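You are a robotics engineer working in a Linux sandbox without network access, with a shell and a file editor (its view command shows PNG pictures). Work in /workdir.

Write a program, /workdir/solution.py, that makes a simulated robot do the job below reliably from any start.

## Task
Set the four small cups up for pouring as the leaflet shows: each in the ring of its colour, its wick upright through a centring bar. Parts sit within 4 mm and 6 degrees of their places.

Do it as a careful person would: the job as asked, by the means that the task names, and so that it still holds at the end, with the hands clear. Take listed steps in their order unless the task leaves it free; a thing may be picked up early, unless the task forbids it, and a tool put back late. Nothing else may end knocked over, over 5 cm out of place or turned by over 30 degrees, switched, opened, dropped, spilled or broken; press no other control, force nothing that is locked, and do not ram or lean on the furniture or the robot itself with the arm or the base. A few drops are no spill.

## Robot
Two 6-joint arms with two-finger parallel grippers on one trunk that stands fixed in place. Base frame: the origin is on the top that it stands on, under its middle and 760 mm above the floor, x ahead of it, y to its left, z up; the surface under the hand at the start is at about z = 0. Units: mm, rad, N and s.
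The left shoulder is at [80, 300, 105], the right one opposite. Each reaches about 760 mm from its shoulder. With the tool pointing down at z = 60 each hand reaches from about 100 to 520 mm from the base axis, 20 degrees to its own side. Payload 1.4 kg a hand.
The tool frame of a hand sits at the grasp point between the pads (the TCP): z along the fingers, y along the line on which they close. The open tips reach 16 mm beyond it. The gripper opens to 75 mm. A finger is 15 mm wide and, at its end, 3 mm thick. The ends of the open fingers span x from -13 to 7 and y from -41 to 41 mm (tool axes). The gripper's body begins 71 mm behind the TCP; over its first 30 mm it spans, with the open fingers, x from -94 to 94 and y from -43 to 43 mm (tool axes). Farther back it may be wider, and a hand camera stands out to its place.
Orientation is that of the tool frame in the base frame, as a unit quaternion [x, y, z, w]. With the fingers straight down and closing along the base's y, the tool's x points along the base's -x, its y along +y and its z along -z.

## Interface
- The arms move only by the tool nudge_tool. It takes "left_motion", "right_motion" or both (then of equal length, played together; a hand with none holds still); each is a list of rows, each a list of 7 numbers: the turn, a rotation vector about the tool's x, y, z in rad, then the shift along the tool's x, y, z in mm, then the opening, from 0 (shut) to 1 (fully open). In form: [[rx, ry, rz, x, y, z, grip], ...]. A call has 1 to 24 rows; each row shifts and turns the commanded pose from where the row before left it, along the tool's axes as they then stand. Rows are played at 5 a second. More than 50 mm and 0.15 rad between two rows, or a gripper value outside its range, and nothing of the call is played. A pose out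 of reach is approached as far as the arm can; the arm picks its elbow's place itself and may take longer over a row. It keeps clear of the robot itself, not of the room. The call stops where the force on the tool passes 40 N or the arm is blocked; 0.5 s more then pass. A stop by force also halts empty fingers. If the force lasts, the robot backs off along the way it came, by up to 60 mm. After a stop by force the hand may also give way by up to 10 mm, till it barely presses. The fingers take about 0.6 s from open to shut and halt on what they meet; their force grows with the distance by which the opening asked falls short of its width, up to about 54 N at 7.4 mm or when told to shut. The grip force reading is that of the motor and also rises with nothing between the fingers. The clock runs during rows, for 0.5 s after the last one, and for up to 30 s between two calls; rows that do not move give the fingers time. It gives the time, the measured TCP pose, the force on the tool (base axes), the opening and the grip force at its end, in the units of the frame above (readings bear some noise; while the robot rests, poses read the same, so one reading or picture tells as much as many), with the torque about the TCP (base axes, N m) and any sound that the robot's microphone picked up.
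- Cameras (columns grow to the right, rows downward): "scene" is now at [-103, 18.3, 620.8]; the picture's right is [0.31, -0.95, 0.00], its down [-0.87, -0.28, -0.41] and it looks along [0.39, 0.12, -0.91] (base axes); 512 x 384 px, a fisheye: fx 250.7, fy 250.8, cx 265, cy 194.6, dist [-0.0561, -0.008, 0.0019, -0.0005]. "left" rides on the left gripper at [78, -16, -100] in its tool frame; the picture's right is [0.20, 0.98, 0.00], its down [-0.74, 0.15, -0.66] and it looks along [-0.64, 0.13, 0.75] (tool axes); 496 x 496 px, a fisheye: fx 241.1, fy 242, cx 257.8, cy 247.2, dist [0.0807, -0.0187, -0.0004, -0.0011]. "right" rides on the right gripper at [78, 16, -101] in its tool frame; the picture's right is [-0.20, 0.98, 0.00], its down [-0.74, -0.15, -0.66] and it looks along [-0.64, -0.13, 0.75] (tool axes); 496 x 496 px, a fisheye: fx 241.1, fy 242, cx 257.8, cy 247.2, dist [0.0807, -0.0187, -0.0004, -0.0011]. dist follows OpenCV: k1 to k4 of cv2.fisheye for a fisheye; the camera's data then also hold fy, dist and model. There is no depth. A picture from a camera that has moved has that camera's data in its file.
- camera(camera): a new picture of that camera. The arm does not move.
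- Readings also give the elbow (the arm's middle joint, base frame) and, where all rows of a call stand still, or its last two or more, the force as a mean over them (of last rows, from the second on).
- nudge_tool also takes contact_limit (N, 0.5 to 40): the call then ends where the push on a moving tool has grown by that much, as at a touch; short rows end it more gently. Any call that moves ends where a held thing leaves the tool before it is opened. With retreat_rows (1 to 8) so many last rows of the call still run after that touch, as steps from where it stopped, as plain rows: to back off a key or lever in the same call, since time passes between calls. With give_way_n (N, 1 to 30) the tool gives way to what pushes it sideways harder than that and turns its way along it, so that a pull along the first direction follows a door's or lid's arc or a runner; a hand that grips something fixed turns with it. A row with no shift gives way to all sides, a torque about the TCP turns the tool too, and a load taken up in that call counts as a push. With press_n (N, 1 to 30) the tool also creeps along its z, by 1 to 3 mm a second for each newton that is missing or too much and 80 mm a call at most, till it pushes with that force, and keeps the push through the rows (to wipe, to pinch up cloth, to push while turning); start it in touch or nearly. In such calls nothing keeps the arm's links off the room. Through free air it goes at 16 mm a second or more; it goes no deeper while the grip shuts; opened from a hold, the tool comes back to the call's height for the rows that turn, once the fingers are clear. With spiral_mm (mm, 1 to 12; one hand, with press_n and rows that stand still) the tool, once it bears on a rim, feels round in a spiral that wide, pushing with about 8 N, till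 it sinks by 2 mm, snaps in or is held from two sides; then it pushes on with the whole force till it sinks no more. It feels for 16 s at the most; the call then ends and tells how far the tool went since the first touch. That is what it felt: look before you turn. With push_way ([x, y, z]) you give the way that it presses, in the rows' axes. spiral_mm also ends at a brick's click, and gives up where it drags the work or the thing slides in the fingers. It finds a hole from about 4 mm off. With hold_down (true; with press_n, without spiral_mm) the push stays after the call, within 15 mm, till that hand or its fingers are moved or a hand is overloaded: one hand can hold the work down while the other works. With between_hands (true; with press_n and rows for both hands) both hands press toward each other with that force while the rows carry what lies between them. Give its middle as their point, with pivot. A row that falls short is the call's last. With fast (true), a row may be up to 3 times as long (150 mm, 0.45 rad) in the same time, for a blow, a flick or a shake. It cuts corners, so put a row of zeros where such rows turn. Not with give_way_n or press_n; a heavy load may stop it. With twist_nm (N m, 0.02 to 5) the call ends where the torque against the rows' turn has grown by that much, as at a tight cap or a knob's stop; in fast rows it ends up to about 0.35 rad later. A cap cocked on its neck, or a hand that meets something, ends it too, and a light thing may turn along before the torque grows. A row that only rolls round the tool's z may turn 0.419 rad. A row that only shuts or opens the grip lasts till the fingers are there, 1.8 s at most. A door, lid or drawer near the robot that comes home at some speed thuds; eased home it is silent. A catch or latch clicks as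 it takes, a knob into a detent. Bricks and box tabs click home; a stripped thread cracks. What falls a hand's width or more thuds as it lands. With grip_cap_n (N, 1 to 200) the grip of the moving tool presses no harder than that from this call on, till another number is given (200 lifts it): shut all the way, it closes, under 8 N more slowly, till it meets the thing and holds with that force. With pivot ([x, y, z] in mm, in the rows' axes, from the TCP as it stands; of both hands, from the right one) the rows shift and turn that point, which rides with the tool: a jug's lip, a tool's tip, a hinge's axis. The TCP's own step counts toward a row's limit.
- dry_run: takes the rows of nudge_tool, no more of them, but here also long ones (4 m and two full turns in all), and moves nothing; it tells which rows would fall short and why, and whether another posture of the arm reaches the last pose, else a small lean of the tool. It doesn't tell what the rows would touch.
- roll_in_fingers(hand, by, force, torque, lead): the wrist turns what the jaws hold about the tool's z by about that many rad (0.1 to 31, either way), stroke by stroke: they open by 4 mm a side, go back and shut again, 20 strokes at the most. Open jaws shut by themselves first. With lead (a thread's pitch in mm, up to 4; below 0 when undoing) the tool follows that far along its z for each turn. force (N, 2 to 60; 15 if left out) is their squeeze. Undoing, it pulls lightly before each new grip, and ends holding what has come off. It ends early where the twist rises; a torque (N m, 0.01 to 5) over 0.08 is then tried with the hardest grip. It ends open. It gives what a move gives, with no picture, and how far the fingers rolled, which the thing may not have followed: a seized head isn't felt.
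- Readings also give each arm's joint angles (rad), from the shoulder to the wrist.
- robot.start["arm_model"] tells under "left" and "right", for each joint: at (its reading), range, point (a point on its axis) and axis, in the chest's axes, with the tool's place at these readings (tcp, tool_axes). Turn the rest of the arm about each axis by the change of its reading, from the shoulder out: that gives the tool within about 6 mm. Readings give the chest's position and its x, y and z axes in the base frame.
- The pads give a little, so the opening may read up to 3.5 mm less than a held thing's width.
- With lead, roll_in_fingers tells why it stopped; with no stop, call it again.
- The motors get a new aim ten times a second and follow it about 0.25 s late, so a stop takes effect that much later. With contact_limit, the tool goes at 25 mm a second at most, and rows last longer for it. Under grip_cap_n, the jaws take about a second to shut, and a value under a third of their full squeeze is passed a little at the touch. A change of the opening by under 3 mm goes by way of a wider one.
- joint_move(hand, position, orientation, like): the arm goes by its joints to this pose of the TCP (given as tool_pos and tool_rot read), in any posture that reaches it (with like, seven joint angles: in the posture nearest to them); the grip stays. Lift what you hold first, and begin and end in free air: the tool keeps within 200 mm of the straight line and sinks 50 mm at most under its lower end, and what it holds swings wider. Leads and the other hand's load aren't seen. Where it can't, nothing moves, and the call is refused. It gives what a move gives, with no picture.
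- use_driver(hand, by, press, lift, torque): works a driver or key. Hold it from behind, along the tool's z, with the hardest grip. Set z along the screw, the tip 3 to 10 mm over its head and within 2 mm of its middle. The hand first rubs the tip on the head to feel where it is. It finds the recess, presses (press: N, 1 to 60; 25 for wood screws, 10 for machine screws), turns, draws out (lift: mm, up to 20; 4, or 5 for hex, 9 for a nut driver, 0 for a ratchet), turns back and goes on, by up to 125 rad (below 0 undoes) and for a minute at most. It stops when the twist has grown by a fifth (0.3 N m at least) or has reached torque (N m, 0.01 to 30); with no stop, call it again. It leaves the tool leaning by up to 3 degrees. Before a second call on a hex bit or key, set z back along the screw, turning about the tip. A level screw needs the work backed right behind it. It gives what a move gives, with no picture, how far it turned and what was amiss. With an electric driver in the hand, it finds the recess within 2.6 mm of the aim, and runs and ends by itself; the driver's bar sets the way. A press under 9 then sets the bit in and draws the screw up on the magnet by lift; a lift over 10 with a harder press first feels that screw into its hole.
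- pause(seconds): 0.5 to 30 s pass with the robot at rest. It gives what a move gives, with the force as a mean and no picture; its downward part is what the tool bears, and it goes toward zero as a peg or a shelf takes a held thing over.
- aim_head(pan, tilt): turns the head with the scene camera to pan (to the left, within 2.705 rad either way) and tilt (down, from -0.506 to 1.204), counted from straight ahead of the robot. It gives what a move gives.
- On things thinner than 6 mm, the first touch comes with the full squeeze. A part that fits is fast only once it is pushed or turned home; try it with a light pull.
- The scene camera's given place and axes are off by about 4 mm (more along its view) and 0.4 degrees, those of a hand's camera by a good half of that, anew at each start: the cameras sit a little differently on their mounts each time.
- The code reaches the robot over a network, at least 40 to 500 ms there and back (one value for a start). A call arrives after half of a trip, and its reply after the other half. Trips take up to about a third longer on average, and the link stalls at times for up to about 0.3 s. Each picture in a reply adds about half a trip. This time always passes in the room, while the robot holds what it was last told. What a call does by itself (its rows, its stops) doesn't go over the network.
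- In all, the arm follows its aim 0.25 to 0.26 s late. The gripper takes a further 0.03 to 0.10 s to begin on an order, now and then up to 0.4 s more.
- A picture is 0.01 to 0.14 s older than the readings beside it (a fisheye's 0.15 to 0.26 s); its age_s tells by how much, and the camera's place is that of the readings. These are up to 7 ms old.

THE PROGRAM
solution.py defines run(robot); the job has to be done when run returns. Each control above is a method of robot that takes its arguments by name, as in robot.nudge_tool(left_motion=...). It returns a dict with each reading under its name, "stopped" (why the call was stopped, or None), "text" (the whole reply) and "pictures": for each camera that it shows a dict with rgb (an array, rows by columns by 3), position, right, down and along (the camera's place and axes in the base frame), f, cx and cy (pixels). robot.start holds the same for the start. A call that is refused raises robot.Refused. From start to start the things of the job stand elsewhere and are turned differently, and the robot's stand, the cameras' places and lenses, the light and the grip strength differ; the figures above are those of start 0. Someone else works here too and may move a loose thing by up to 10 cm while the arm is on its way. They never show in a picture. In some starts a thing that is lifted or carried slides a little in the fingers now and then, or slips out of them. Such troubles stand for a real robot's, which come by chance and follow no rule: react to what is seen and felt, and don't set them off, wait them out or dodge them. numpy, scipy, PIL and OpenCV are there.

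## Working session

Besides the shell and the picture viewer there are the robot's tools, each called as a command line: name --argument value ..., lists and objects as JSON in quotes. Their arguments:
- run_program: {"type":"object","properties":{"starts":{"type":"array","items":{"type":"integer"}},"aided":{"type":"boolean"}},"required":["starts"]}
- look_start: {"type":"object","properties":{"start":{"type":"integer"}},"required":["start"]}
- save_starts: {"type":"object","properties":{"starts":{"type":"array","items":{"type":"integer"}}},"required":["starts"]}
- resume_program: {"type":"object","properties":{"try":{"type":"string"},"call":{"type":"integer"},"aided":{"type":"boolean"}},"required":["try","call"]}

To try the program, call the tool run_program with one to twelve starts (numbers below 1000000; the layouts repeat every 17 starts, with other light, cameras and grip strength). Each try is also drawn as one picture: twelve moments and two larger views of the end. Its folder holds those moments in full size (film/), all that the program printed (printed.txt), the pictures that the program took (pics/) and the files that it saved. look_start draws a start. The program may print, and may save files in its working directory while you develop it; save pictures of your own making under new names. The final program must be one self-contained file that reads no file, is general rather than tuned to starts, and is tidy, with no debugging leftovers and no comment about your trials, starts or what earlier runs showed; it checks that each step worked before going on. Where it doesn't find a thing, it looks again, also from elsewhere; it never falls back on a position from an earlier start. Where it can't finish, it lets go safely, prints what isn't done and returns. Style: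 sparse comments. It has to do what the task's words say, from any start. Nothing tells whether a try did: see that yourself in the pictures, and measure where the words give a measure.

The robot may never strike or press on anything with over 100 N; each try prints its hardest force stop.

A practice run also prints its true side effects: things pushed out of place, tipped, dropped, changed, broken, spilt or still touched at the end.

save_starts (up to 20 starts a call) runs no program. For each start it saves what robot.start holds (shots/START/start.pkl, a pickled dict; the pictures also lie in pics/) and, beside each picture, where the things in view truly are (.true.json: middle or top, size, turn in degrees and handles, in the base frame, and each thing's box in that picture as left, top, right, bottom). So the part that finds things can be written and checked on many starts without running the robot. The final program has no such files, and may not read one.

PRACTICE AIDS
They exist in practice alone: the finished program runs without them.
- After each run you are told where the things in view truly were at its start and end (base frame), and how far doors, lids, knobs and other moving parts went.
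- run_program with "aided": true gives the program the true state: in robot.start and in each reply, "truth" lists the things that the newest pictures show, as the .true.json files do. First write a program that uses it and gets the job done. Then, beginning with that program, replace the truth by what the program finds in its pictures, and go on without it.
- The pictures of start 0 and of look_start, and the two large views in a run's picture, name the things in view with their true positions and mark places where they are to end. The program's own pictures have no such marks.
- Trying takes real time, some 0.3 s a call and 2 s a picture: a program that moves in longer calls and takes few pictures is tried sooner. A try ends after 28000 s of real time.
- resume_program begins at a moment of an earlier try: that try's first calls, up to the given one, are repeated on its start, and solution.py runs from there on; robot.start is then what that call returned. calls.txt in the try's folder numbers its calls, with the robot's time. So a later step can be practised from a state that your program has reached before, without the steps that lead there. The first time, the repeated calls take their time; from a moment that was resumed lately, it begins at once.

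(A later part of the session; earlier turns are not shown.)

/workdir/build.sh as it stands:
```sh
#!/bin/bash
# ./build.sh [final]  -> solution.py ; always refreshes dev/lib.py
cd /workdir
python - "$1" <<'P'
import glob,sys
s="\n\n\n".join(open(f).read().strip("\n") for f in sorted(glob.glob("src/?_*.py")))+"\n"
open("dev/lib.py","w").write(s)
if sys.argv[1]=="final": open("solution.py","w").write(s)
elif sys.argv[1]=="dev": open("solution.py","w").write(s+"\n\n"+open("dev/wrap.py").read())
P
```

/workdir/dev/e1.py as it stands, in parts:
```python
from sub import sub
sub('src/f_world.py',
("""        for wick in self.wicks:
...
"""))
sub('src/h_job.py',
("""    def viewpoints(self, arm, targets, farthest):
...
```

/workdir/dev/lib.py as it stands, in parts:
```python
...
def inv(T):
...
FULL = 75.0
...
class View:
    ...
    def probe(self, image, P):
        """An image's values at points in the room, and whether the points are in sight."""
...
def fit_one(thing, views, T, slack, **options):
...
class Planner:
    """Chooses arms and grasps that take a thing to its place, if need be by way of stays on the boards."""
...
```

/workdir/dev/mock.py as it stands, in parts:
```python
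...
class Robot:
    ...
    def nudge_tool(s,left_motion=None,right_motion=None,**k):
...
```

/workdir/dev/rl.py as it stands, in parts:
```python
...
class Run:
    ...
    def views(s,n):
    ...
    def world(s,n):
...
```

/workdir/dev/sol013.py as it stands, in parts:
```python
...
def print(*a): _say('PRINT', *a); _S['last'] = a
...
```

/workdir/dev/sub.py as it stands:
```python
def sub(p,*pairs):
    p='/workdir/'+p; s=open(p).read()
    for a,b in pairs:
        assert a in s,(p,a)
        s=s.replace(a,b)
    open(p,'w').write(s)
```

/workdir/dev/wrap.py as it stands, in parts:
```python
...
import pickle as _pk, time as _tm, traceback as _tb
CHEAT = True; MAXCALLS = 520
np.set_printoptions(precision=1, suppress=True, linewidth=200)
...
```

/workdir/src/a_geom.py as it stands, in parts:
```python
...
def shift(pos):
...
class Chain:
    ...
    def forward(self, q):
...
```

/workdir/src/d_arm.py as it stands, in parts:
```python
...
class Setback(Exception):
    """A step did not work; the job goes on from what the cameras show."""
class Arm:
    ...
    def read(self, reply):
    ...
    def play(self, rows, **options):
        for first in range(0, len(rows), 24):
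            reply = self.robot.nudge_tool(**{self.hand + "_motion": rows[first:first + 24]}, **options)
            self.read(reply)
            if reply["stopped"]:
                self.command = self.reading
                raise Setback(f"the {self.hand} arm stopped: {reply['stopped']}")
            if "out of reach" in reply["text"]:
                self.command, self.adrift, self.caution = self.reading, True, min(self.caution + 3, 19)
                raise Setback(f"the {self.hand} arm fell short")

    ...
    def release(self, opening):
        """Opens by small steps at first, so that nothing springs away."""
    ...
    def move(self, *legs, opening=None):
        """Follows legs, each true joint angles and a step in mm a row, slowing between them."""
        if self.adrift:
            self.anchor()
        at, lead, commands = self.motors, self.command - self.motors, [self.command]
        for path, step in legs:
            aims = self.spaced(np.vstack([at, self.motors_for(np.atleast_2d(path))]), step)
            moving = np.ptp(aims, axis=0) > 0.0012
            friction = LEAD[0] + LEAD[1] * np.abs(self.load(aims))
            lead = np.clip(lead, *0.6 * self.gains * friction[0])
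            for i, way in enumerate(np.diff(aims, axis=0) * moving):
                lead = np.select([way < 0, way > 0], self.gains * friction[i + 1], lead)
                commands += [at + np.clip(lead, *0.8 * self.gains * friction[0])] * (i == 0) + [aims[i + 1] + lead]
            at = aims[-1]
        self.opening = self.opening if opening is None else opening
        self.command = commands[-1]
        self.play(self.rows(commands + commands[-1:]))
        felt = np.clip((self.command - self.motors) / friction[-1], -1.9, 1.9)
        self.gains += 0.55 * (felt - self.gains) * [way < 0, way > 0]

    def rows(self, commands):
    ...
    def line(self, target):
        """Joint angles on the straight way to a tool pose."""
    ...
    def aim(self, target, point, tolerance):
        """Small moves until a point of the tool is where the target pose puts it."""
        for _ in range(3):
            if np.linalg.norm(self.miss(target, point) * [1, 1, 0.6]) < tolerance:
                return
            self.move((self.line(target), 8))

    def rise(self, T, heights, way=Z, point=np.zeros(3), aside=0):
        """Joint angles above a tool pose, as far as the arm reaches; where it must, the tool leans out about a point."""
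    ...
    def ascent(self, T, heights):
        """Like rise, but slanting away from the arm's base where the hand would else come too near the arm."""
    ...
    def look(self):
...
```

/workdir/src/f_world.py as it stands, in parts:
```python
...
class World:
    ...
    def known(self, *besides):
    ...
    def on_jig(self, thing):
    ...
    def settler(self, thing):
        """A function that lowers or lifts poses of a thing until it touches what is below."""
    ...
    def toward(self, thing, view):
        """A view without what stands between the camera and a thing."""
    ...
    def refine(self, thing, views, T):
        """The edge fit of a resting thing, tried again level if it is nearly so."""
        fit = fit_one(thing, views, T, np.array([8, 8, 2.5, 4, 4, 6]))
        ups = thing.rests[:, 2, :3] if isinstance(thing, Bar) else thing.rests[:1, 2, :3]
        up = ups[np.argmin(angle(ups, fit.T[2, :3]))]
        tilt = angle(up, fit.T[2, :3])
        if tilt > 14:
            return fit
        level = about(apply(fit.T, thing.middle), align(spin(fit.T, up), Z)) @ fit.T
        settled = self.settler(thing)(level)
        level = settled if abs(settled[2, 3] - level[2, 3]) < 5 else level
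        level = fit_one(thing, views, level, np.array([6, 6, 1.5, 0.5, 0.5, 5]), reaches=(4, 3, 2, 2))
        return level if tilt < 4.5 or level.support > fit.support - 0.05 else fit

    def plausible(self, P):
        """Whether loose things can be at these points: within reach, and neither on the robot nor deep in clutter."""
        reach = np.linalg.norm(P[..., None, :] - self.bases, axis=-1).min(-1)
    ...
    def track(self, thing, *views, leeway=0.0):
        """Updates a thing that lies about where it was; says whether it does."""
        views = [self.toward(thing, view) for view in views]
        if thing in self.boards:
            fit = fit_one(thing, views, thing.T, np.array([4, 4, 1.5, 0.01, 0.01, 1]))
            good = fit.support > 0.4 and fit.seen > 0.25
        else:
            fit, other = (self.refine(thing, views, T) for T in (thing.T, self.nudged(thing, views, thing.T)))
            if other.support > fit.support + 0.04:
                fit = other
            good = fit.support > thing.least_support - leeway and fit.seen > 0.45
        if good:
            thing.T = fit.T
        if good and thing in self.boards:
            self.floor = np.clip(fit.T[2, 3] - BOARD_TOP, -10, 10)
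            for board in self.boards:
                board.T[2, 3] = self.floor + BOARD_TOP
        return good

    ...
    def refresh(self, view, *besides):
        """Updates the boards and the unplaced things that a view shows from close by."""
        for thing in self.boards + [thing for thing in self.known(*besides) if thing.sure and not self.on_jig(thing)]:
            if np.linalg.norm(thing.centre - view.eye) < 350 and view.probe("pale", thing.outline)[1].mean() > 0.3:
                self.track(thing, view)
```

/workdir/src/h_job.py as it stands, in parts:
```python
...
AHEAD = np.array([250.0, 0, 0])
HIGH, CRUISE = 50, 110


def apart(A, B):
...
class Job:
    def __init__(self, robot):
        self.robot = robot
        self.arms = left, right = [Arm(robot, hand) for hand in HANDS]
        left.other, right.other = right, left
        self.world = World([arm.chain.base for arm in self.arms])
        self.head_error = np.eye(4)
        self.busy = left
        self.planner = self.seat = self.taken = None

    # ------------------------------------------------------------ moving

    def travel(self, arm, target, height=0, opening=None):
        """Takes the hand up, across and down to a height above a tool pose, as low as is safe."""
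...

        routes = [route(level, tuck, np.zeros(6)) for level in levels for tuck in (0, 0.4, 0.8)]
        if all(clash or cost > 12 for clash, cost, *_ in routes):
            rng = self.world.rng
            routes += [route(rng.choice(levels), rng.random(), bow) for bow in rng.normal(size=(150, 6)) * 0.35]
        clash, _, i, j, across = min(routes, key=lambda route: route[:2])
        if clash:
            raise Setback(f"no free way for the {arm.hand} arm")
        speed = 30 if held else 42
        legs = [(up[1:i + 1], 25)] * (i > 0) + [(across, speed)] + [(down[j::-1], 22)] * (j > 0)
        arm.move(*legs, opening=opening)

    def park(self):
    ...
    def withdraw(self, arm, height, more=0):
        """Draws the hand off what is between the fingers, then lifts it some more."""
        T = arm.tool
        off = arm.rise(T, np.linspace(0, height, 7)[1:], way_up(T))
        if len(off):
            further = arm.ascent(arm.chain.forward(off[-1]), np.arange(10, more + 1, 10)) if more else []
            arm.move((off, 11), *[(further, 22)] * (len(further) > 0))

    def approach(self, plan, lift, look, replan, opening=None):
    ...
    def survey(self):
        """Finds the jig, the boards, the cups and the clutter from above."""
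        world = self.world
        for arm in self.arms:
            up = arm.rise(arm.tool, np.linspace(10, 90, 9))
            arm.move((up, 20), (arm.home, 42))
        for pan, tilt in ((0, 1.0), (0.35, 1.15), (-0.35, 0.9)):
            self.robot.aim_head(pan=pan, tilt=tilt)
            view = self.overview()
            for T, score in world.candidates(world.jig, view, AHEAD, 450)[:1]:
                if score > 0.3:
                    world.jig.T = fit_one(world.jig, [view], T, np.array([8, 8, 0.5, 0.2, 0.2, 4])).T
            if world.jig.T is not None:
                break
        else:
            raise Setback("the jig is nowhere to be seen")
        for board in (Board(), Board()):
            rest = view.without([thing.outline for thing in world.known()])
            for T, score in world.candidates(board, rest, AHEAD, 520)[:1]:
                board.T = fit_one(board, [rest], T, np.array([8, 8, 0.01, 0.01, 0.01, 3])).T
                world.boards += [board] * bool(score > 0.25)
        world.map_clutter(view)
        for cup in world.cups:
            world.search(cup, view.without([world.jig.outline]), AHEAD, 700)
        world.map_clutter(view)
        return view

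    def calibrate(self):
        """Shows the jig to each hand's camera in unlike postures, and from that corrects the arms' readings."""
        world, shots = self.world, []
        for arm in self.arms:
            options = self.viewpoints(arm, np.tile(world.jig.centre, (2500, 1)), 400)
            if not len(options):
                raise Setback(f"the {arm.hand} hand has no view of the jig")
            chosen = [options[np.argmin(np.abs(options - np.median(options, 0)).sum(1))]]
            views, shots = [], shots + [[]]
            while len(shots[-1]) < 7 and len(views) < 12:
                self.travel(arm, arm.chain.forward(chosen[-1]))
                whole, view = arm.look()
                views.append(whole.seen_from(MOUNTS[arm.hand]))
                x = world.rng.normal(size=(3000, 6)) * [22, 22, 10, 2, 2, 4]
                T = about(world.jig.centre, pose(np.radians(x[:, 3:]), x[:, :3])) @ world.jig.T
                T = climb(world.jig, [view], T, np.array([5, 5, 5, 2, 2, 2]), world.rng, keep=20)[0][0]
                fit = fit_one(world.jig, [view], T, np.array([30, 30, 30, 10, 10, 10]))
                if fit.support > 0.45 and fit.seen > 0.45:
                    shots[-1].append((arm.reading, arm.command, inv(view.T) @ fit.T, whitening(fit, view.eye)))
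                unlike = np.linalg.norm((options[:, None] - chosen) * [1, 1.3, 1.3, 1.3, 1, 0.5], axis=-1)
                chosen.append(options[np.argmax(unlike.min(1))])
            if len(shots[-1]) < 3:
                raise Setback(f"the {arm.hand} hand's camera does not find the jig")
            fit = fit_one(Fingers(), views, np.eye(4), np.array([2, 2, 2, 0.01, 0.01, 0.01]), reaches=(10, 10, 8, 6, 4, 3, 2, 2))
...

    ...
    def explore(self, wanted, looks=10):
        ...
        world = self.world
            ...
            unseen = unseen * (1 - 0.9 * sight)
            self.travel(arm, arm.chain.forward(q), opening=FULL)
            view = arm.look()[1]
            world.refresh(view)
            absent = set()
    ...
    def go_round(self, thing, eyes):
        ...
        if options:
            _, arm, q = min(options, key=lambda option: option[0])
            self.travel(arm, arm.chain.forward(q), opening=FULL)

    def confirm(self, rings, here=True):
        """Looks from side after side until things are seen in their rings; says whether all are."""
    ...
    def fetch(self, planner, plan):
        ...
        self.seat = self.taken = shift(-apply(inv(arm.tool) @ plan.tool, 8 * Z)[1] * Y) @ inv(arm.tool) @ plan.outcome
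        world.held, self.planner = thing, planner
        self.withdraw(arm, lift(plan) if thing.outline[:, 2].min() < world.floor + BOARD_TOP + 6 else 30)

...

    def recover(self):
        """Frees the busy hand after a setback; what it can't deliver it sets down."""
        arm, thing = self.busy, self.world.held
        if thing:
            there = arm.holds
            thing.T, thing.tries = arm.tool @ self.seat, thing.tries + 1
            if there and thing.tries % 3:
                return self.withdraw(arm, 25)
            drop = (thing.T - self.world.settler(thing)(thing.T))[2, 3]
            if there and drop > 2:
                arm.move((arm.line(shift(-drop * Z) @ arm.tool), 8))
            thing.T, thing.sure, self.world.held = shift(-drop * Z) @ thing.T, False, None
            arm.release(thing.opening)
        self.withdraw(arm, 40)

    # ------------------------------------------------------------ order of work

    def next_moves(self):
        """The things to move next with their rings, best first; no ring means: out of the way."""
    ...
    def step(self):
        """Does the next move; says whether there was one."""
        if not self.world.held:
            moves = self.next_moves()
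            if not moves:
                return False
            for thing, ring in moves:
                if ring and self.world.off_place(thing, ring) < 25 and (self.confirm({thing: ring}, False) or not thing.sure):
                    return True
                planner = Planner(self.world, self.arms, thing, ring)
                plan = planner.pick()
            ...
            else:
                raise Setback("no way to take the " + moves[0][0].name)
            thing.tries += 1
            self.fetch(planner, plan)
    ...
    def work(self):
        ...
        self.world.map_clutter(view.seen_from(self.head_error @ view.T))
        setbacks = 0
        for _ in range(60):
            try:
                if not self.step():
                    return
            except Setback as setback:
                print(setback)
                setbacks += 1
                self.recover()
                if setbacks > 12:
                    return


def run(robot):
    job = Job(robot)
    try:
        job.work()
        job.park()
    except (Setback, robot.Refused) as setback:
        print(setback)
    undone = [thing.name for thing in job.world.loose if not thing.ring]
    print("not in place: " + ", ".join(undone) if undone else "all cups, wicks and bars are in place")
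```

```bash
cd /workdir/dev && python - <<'E'
from sub import sub
sub('src/f_world.py',('''        settled = self.settler(thing)(level)
        level = settled if abs(settled[2, 3] - level[2, 3]) < 5 else level
        level = fit_one(thing, views, level, np.array([6, 6, 1.5, 0.5, 0.5, 5]), reaches=(4, 3, 2, 2))
        return level if tilt < 4.5 or level.support > fit.support - 0.05 else fit
''','''        settled = self.settler(thing)(level)
        for T in [settled] * bool(abs(settled[2, 3] - level[2, 3]) < 5) + [level]:
            other = fit_one(thing, views, T, np.array([6, 6, 1.5, 0.5, 0.5, 5]), reaches=(4, 3, 2, 2))
            if other.support > fit.support - (0.08 if tilt < 4.5 else 0.05):
                return other
        return other if tilt < 4.5 else fit
'''))
E
cd .. && ./build.sh && cd dev && cat > x16.py <<'E'
from rl import *
np.set_printoptions(precision=1,suppress=True)
import collections
res=collections.defaultdict(list)
for s in sys.argv[1:]:
  r=Run('013_start'+s)
  ns=[n for n,l in r.looks.items() if l['hand']!='scene' and n>38][::4][:25]
  for n in ns:
    W=r.world(n); whole,v=r.views(n)
    for b in W.boards:
        if np.linalg.norm(b.centre-v.eye)<350 and v.probe('pale',b.outline)[1].mean()>.3:
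            vv=W.toward(b,v); o=[]
            f=fit_one(b,[vv],b.T,np.array([4,4,1.5,.01,.01,1])); o.append(f)
            o.append(fit_one(b,[vv],b.T,np.array([8,8,3,.01,.01,2]),reaches=(16,12,8,6,4,3,2,2)))
            o.append(fit_one(b,[vv],b.T,np.array([8,8,3,.6,.6,2]),reaches=(16,12,8,6,4,3,2,2)))
            for k,f in enumerate(o): res[k].append((f.support,f.seen,f.T[2,3]-9, np.sqrt(inv(f.information)[2,2])))
    
  print(s,[np.round([x[2] for x in res[k][-14:] if x[0]>.4],0) for k in (1,2)])
for k,v in res.items():
    v=np.array(v); ok=(v[:,0]>.4)&(v[:,1]>.25); print(k,len(v),ok.mean().round(2),np.percentile(v[:,0]*100,[10,50,90]),np.percentile(v[ok,2],[2,10,50,90,98]),np.percentile(v[ok,3],[10,50,90]))
E
python x16.py 0 3 9 15 11 6
```

```text
0 [array([ 2.,  1.,  2., -0., -0.,  0., -1., -2., -1., -3., -4., -3., -1.,  2.]), array([ 1.,  2.,  1., -0., -0., -0., -0., -2., -1., -3., -4., -3., -2.,  1.])]
3 [array([ 0., -1., -2., -3.,  1., -0., -1., -1., -3., -2., -2., -3., -3., -4.]), array([-0., -1., -2., -3.,  1., -0., -1., -1., -3., -2., -3., -3., -3., -4.])]
9 [array([ 6.,  0., -2.,  2.,  4.,  4., -1.,  0.,  2.,  1., -1.,  1.,  1.,  1.]), array([ 5.,  0., -2.,  1.,  4.,  4., -1., -0.,  2.,  0., -1.,  1.,  1.,  1.])]
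15 [array([ 8., -5.,  4.,  2.,  2.,  1.,  3.,  4., -0., -1.,  0.,  4., -0.]), array([-4.,  6., -5.,  4.,  4.,  2.,  1.,  4.,  4., -0., -1.,  0.,  5., -0.])]
11 [array([ 0.,  4., -0., -3., -0., -5., -2., -2., -2., -2., -3., -3.,  0., -4.]), array([ 0.,  5., -0., -3., -1., -5., -2., -2., -2., -2., -3., -2.,  0., -4.])]
6 [array([-4., -6.,  1.,  5.,  1., -5.,  0., -2., -1.,  1., -1., -4., -0., -0.]), array([-4., -6.,  1.,  3.,  1., -5.,  0., -2., -1.,  1., -2., -3., -1., -0.])]
0 90 0.91 [43.7 71.3 82.6] [-3.7 -2.9 -0.6  2.2  4.2] [0.3 0.5 1.3]
1 90 0.97 [60.1 73.5 83.2] [-5.  -3.2 -0.3  3.4  5. ] [0.3 0.5 1.6]
2 90 0.98 [62.  76.9 84.6] [-4.9 -3.2 -0.4  3.5  4.8] [0.4 0.7 2. ]
```

```bash
cd /workdir/dev && python - <<'E'
from sub import sub
sub('src/f_world.py',('''np.array([4, 4, 1.5, 0.01, 0.01, 1]))
            good = fit.support > 0.4 and fit.seen > 0.25''','''np.array([8, 8, 3, 0.01, 0.01, 2]), reaches=(16, 12, 8, 6, 4, 3, 2, 2))
            good = fit.support > 0.45 and fit.seen > 0.25'''),
('''        for thing in self.boards + [thing for thing in self.known(*besides) if thing.sure and not self.on_jig(thing)]:
''','''        boards = sorted(self.boards, key=lambda board: -np.linalg.norm(board.centre - view.eye))
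        for thing in boards + [thing for thing in self.known(*besides) if thing.sure and not self.on_jig(thing)]:
'''))
sub('src/d_arm.py',('''        at, lead, commands = self.motors, self.command - self.motors, [self.command]
        for path, step in legs:
''','''        legs = [leg for leg in legs if len(leg[0])] or [(self.joints, 10)]
        at, lead, commands = self.motors, self.command - self.motors, [self.command]
        for path, step in legs:
'''))
sub('src/h_job.py',('''        legs = [(up[1:i + 1], 25)] * (i > 0) + [(across, speed)] + [(down[j::-1], 22)] * (j > 0)
        arm.move(*legs, opening=opening)
''','''        arm.move((up[1:i + 1], 25), (across, speed), (down[:j][::-1], 22), opening=opening)

    def visit(self, arm, q):
        """Takes a hand toward a viewpoint; if it does not get there, it can still look from where it is."""
        with suppress(Setback):
            self.travel(arm, arm.chain.forward(q), opening=FULL)
'''),
('''        speed = 30 if held else 42
''',''),('(across, speed)','(across, 30 if held else 42)'),
('''            further = arm.ascent(arm.chain.forward(off[-1]), np.arange(10, more + 1, 10)) if more else []
            arm.move((off, 11), *[(further, 22)] * (len(further) > 0))
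''','''            further = arm.ascent(arm.chain.forward(off[-1]), np.arange(10, more + 1, 10)) if more else []
            arm.move((off, 11), (further, 22))
'''),
('''            up = arm.rise(arm.tool, np.linspace(10, 90, 9))
            arm.move((up, 20), (arm.home, 42))
''','''            for _ in range(3):
                with suppress(Setback):
                    arm.move((arm.ascent(arm.tool, np.linspace(10, 90, 9)), 20), (arm.home, 42))
                    break
'''),
('self.travel(arm, arm.chain.forward(chosen[-1]))','self.visit(arm, chosen[-1])'),
('''            self.travel(arm, arm.chain.forward(q), opening=FULL)
            view = arm.look()[1]
''','''            self.visit(arm, q)
            view = self.busy.look()[1]
'''),
('''            _, arm, q = min(options, key=lambda option: option[0])
            self.travel(arm, arm.chain.forward(q), opening=FULL)
''','''            self.visit(*min(options, key=lambda option: option[0])[1:])
'''),
('''    def recover(self):
        """Frees the busy hand after a setback; what it can't deliver it sets down."""
        arm, thing = self.busy, self.world.held
        if thing:
            there = arm.holds
            thing.T, thing.tries = arm.tool @ self.seat, thing.tries + 1
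            if there and thing.tries % 3:
                return self.withdraw(arm, 25)
            drop = (thing.T - self.world.settler(thing)(thing.T))[2, 3]
            if there and drop > 2:
                arm.move((arm.line(shift(-drop * Z) @ arm.tool), 8))
            thing.T, thing.sure, self.world.held = shift(-drop * Z) @ thing.T, False, None
            arm.release(thing.opening)
        self.withdraw(arm, 40)
''','''    def recover(self):
        """Frees the busy hand after a setback. What it can't deliver it takes to a stay, or else sets down."""
        world, arm, thing = self.world, self.busy, self.world.held
        if thing:
            thing.T, self.snags = arm.tool @ self.seat, self.snags + 1
            if self.snags == 2:
                self.planner = Planner(world, self.arms, thing, None)
            if arm.holds and self.snags < 4:
                return self.withdraw(arm, 25)
            drop = shift((world.settler(thing)(thing.T) - thing.T)[2, 3] * Z)
            if arm.holds and drop[2, 3] < -2:
                with suppress(Setback):
                    arm.move((arm.line(drop @ arm.tool), 8))
            thing.T, thing.sure, world.held = drop @ thing.T, False, None
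            arm.release(thing.opening)
        self.withdraw(arm, 40)
'''),
('''        world.held, self.planner = thing, planner
''','''        world.held, self.planner, self.snags = thing, planner, 0
'''),
('''        self.planner = self.seat = self.taken = None
''','''        self.planner = self.seat = self.taken = None
        self.snags = self.setbacks = 0
'''),
('''                raise Setback("no way to take the " + moves[0][0].name)
''','''                moves[0][0].sure = False
                raise Setback("no way to take the " + moves[0][0].name)
'''),
('''        """Does the next move; says whether there was one."""
        if not self.world.held:
            moves = self.next_moves()
            if not moves:
                return False
''','''        """Does the next move, or checks the finished work; says whether more is to be done."""
        world = self.world
        if not world.held:
            moves = self.next_moves()
            if not moves:
                return not self.confirm({thing: thing.ring for thing in world.bars + world.cups}, False)
'''),('if ring and self.world.off_place','if ring and world.off_place'),('planner = Planner(self.world, self.arms, thing, ring)','planner = Planner(world, self.arms, thing, ring)'),
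('''        setbacks = 0
        for _ in range(60):
            try:
                if not self.step():
                    return
            except Setback as setback:
                print(setback)
                setbacks += 1
                self.recover()
                if setbacks > 12:
                    return


def run(robot):
    job = Job(robot)
    try:
        job.work()
        job.park()
    except (Setback, robot.Refused) as setback:
        print(setback)
''','''        for count in range(MOST_STEPS + 4):
            if not self.world.held and (count >= MOST_STEPS or self.setbacks > MOST_SETBACKS):
                return
            try:
                if not self.step():
                    return
            except Setback as setback:
                print(setback)
                self.setbacks += 1
                with suppress(Setback):
                    self.recover()

    def clear_hands(self):
        for _ in range(3):
            with suppress(Setback):
                return self.park()


def run(robot):
    job = Job(robot)
    try:
        job.work()
    except Setback as setback:
        print(setback)
    job.clear_hands()
'''),('HIGH, CRUISE = 50, 110\n','HIGH, CRUISE = 50, 110\nMOST_STEPS, MOST_SETBACKS = 70, 20\n'))
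sub('src/d_arm.py',('''            reply = self.robot.nudge_tool(**{self.hand + "_motion": rows[first:first + 24]}, **options)
            self.read(reply)
''','''            try:
                reply = self.robot.nudge_tool(**{self.hand + "_motion": rows[first:first + 24]}, **options)
            except self.robot.Refused as refusal:
                self.adrift = True
                raise Setback(refusal)
            self.read(reply)
'''))
E
cd .. && ./build.sh && cd dev && (timeout 900 python mock.py 14 > /tmp/m13.txt 2>&1 & timeout 900 python mock.py 4 > /tmp/m7.txt 2>&1; wait); tail -n 6 /tmp/m13.txt; tail -n 8 /tmp/m7.txt
```

```text
 bar   ->gr tilt  0 c 0.3 l [272. -90.  28.] r444 lean5 j6 92 j7 22 m0.30 => FINAL c0.2 l [195. 154.  88.] r198 lean5 j6 86 j7 -52 m0.34
 bar   ->or tilt  0 c 1.1 r [ 444. -102.   29.] r432 lean25 j6 112 j7 61 m0.61 => FINAL c0.3 r [290. 147.  88.] r503 lean25 j6 85 j7 -11 m0.52
 bar   ->pi tilt  0 c 1.6 r [  44. -113.   20.] r188 lean20 j6 95 j7 13 m0.02 => FINAL c0.1 r [174.  84.  88.] r400 lean20 j6 90 j7 -1 m0.61
 bar   ->bl tilt  0 c 2.5 r [ 498. -225.   20.] r444 lean30 j6 98 j7 13 m1.06 => FINAL c0.4 r [264.  57.  88.] r411 lean30 j6 82 j7 -13 m0.84
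all cups, wicks and bars are in place
sim 543s calls 199 pics 83 cpu 56
      views [(32, -172, 207), (62, 100, 240)]
 bar   ->gr tilt 16 c 0.4 r [ 188. -460.   22.] r205 lean11 j6 97 j7 -41 m0.51 => FINAL c0.2 r [ 191. -156.   88.] r194 lean5 j6 87 j7 -40 m0.36
 bar   ->or tilt 90 c 9.1 r [ 325. -555.   26.] r367 lean8 j6 85 j7 -35 m0.57 => stay tilt0 c8.4 r [298.  -2.  33.] r381 lean57 j6 147 j7 10 m0.50
 bar   ->or tilt  0 c 0.3 r [316.  -1.  27.] r394 lean0 j6 90 j7 -9 m0.33 => FINAL c0.2 r [ 285. -151.   87.] r270 lean0 j6 90 j7 -52 m0.33
 bar   ->pi tilt  0 c 0.8 r [  74. -523.   19.] r224 lean5 j6 88 j7 -27 m0.45 => FINAL c0.7 r [ 196. -250.   88.] r145 lean5 j6 86 j7 -62 m0.14
 bar   ->bl tilt  0 c 1.4 r [ 499. -511.   20.] r487 lean25 j6 103 j7 29 m0.75 => FINAL c0.6 r [ 290. -248.   88.] r236 lean25 j6 65 j7 -87 m0.32
all cups, wicks and bars are in place
sim 635s calls 226 pics 89 cpu 83
```

```bash
cd /workdir && sed -i 's/MAXCALLS = 520/MAXCALLS = 640/' dev/wrap.py && ./build.sh dev && cp solution.py dev/sol017.py
```

```text
(no output)
```

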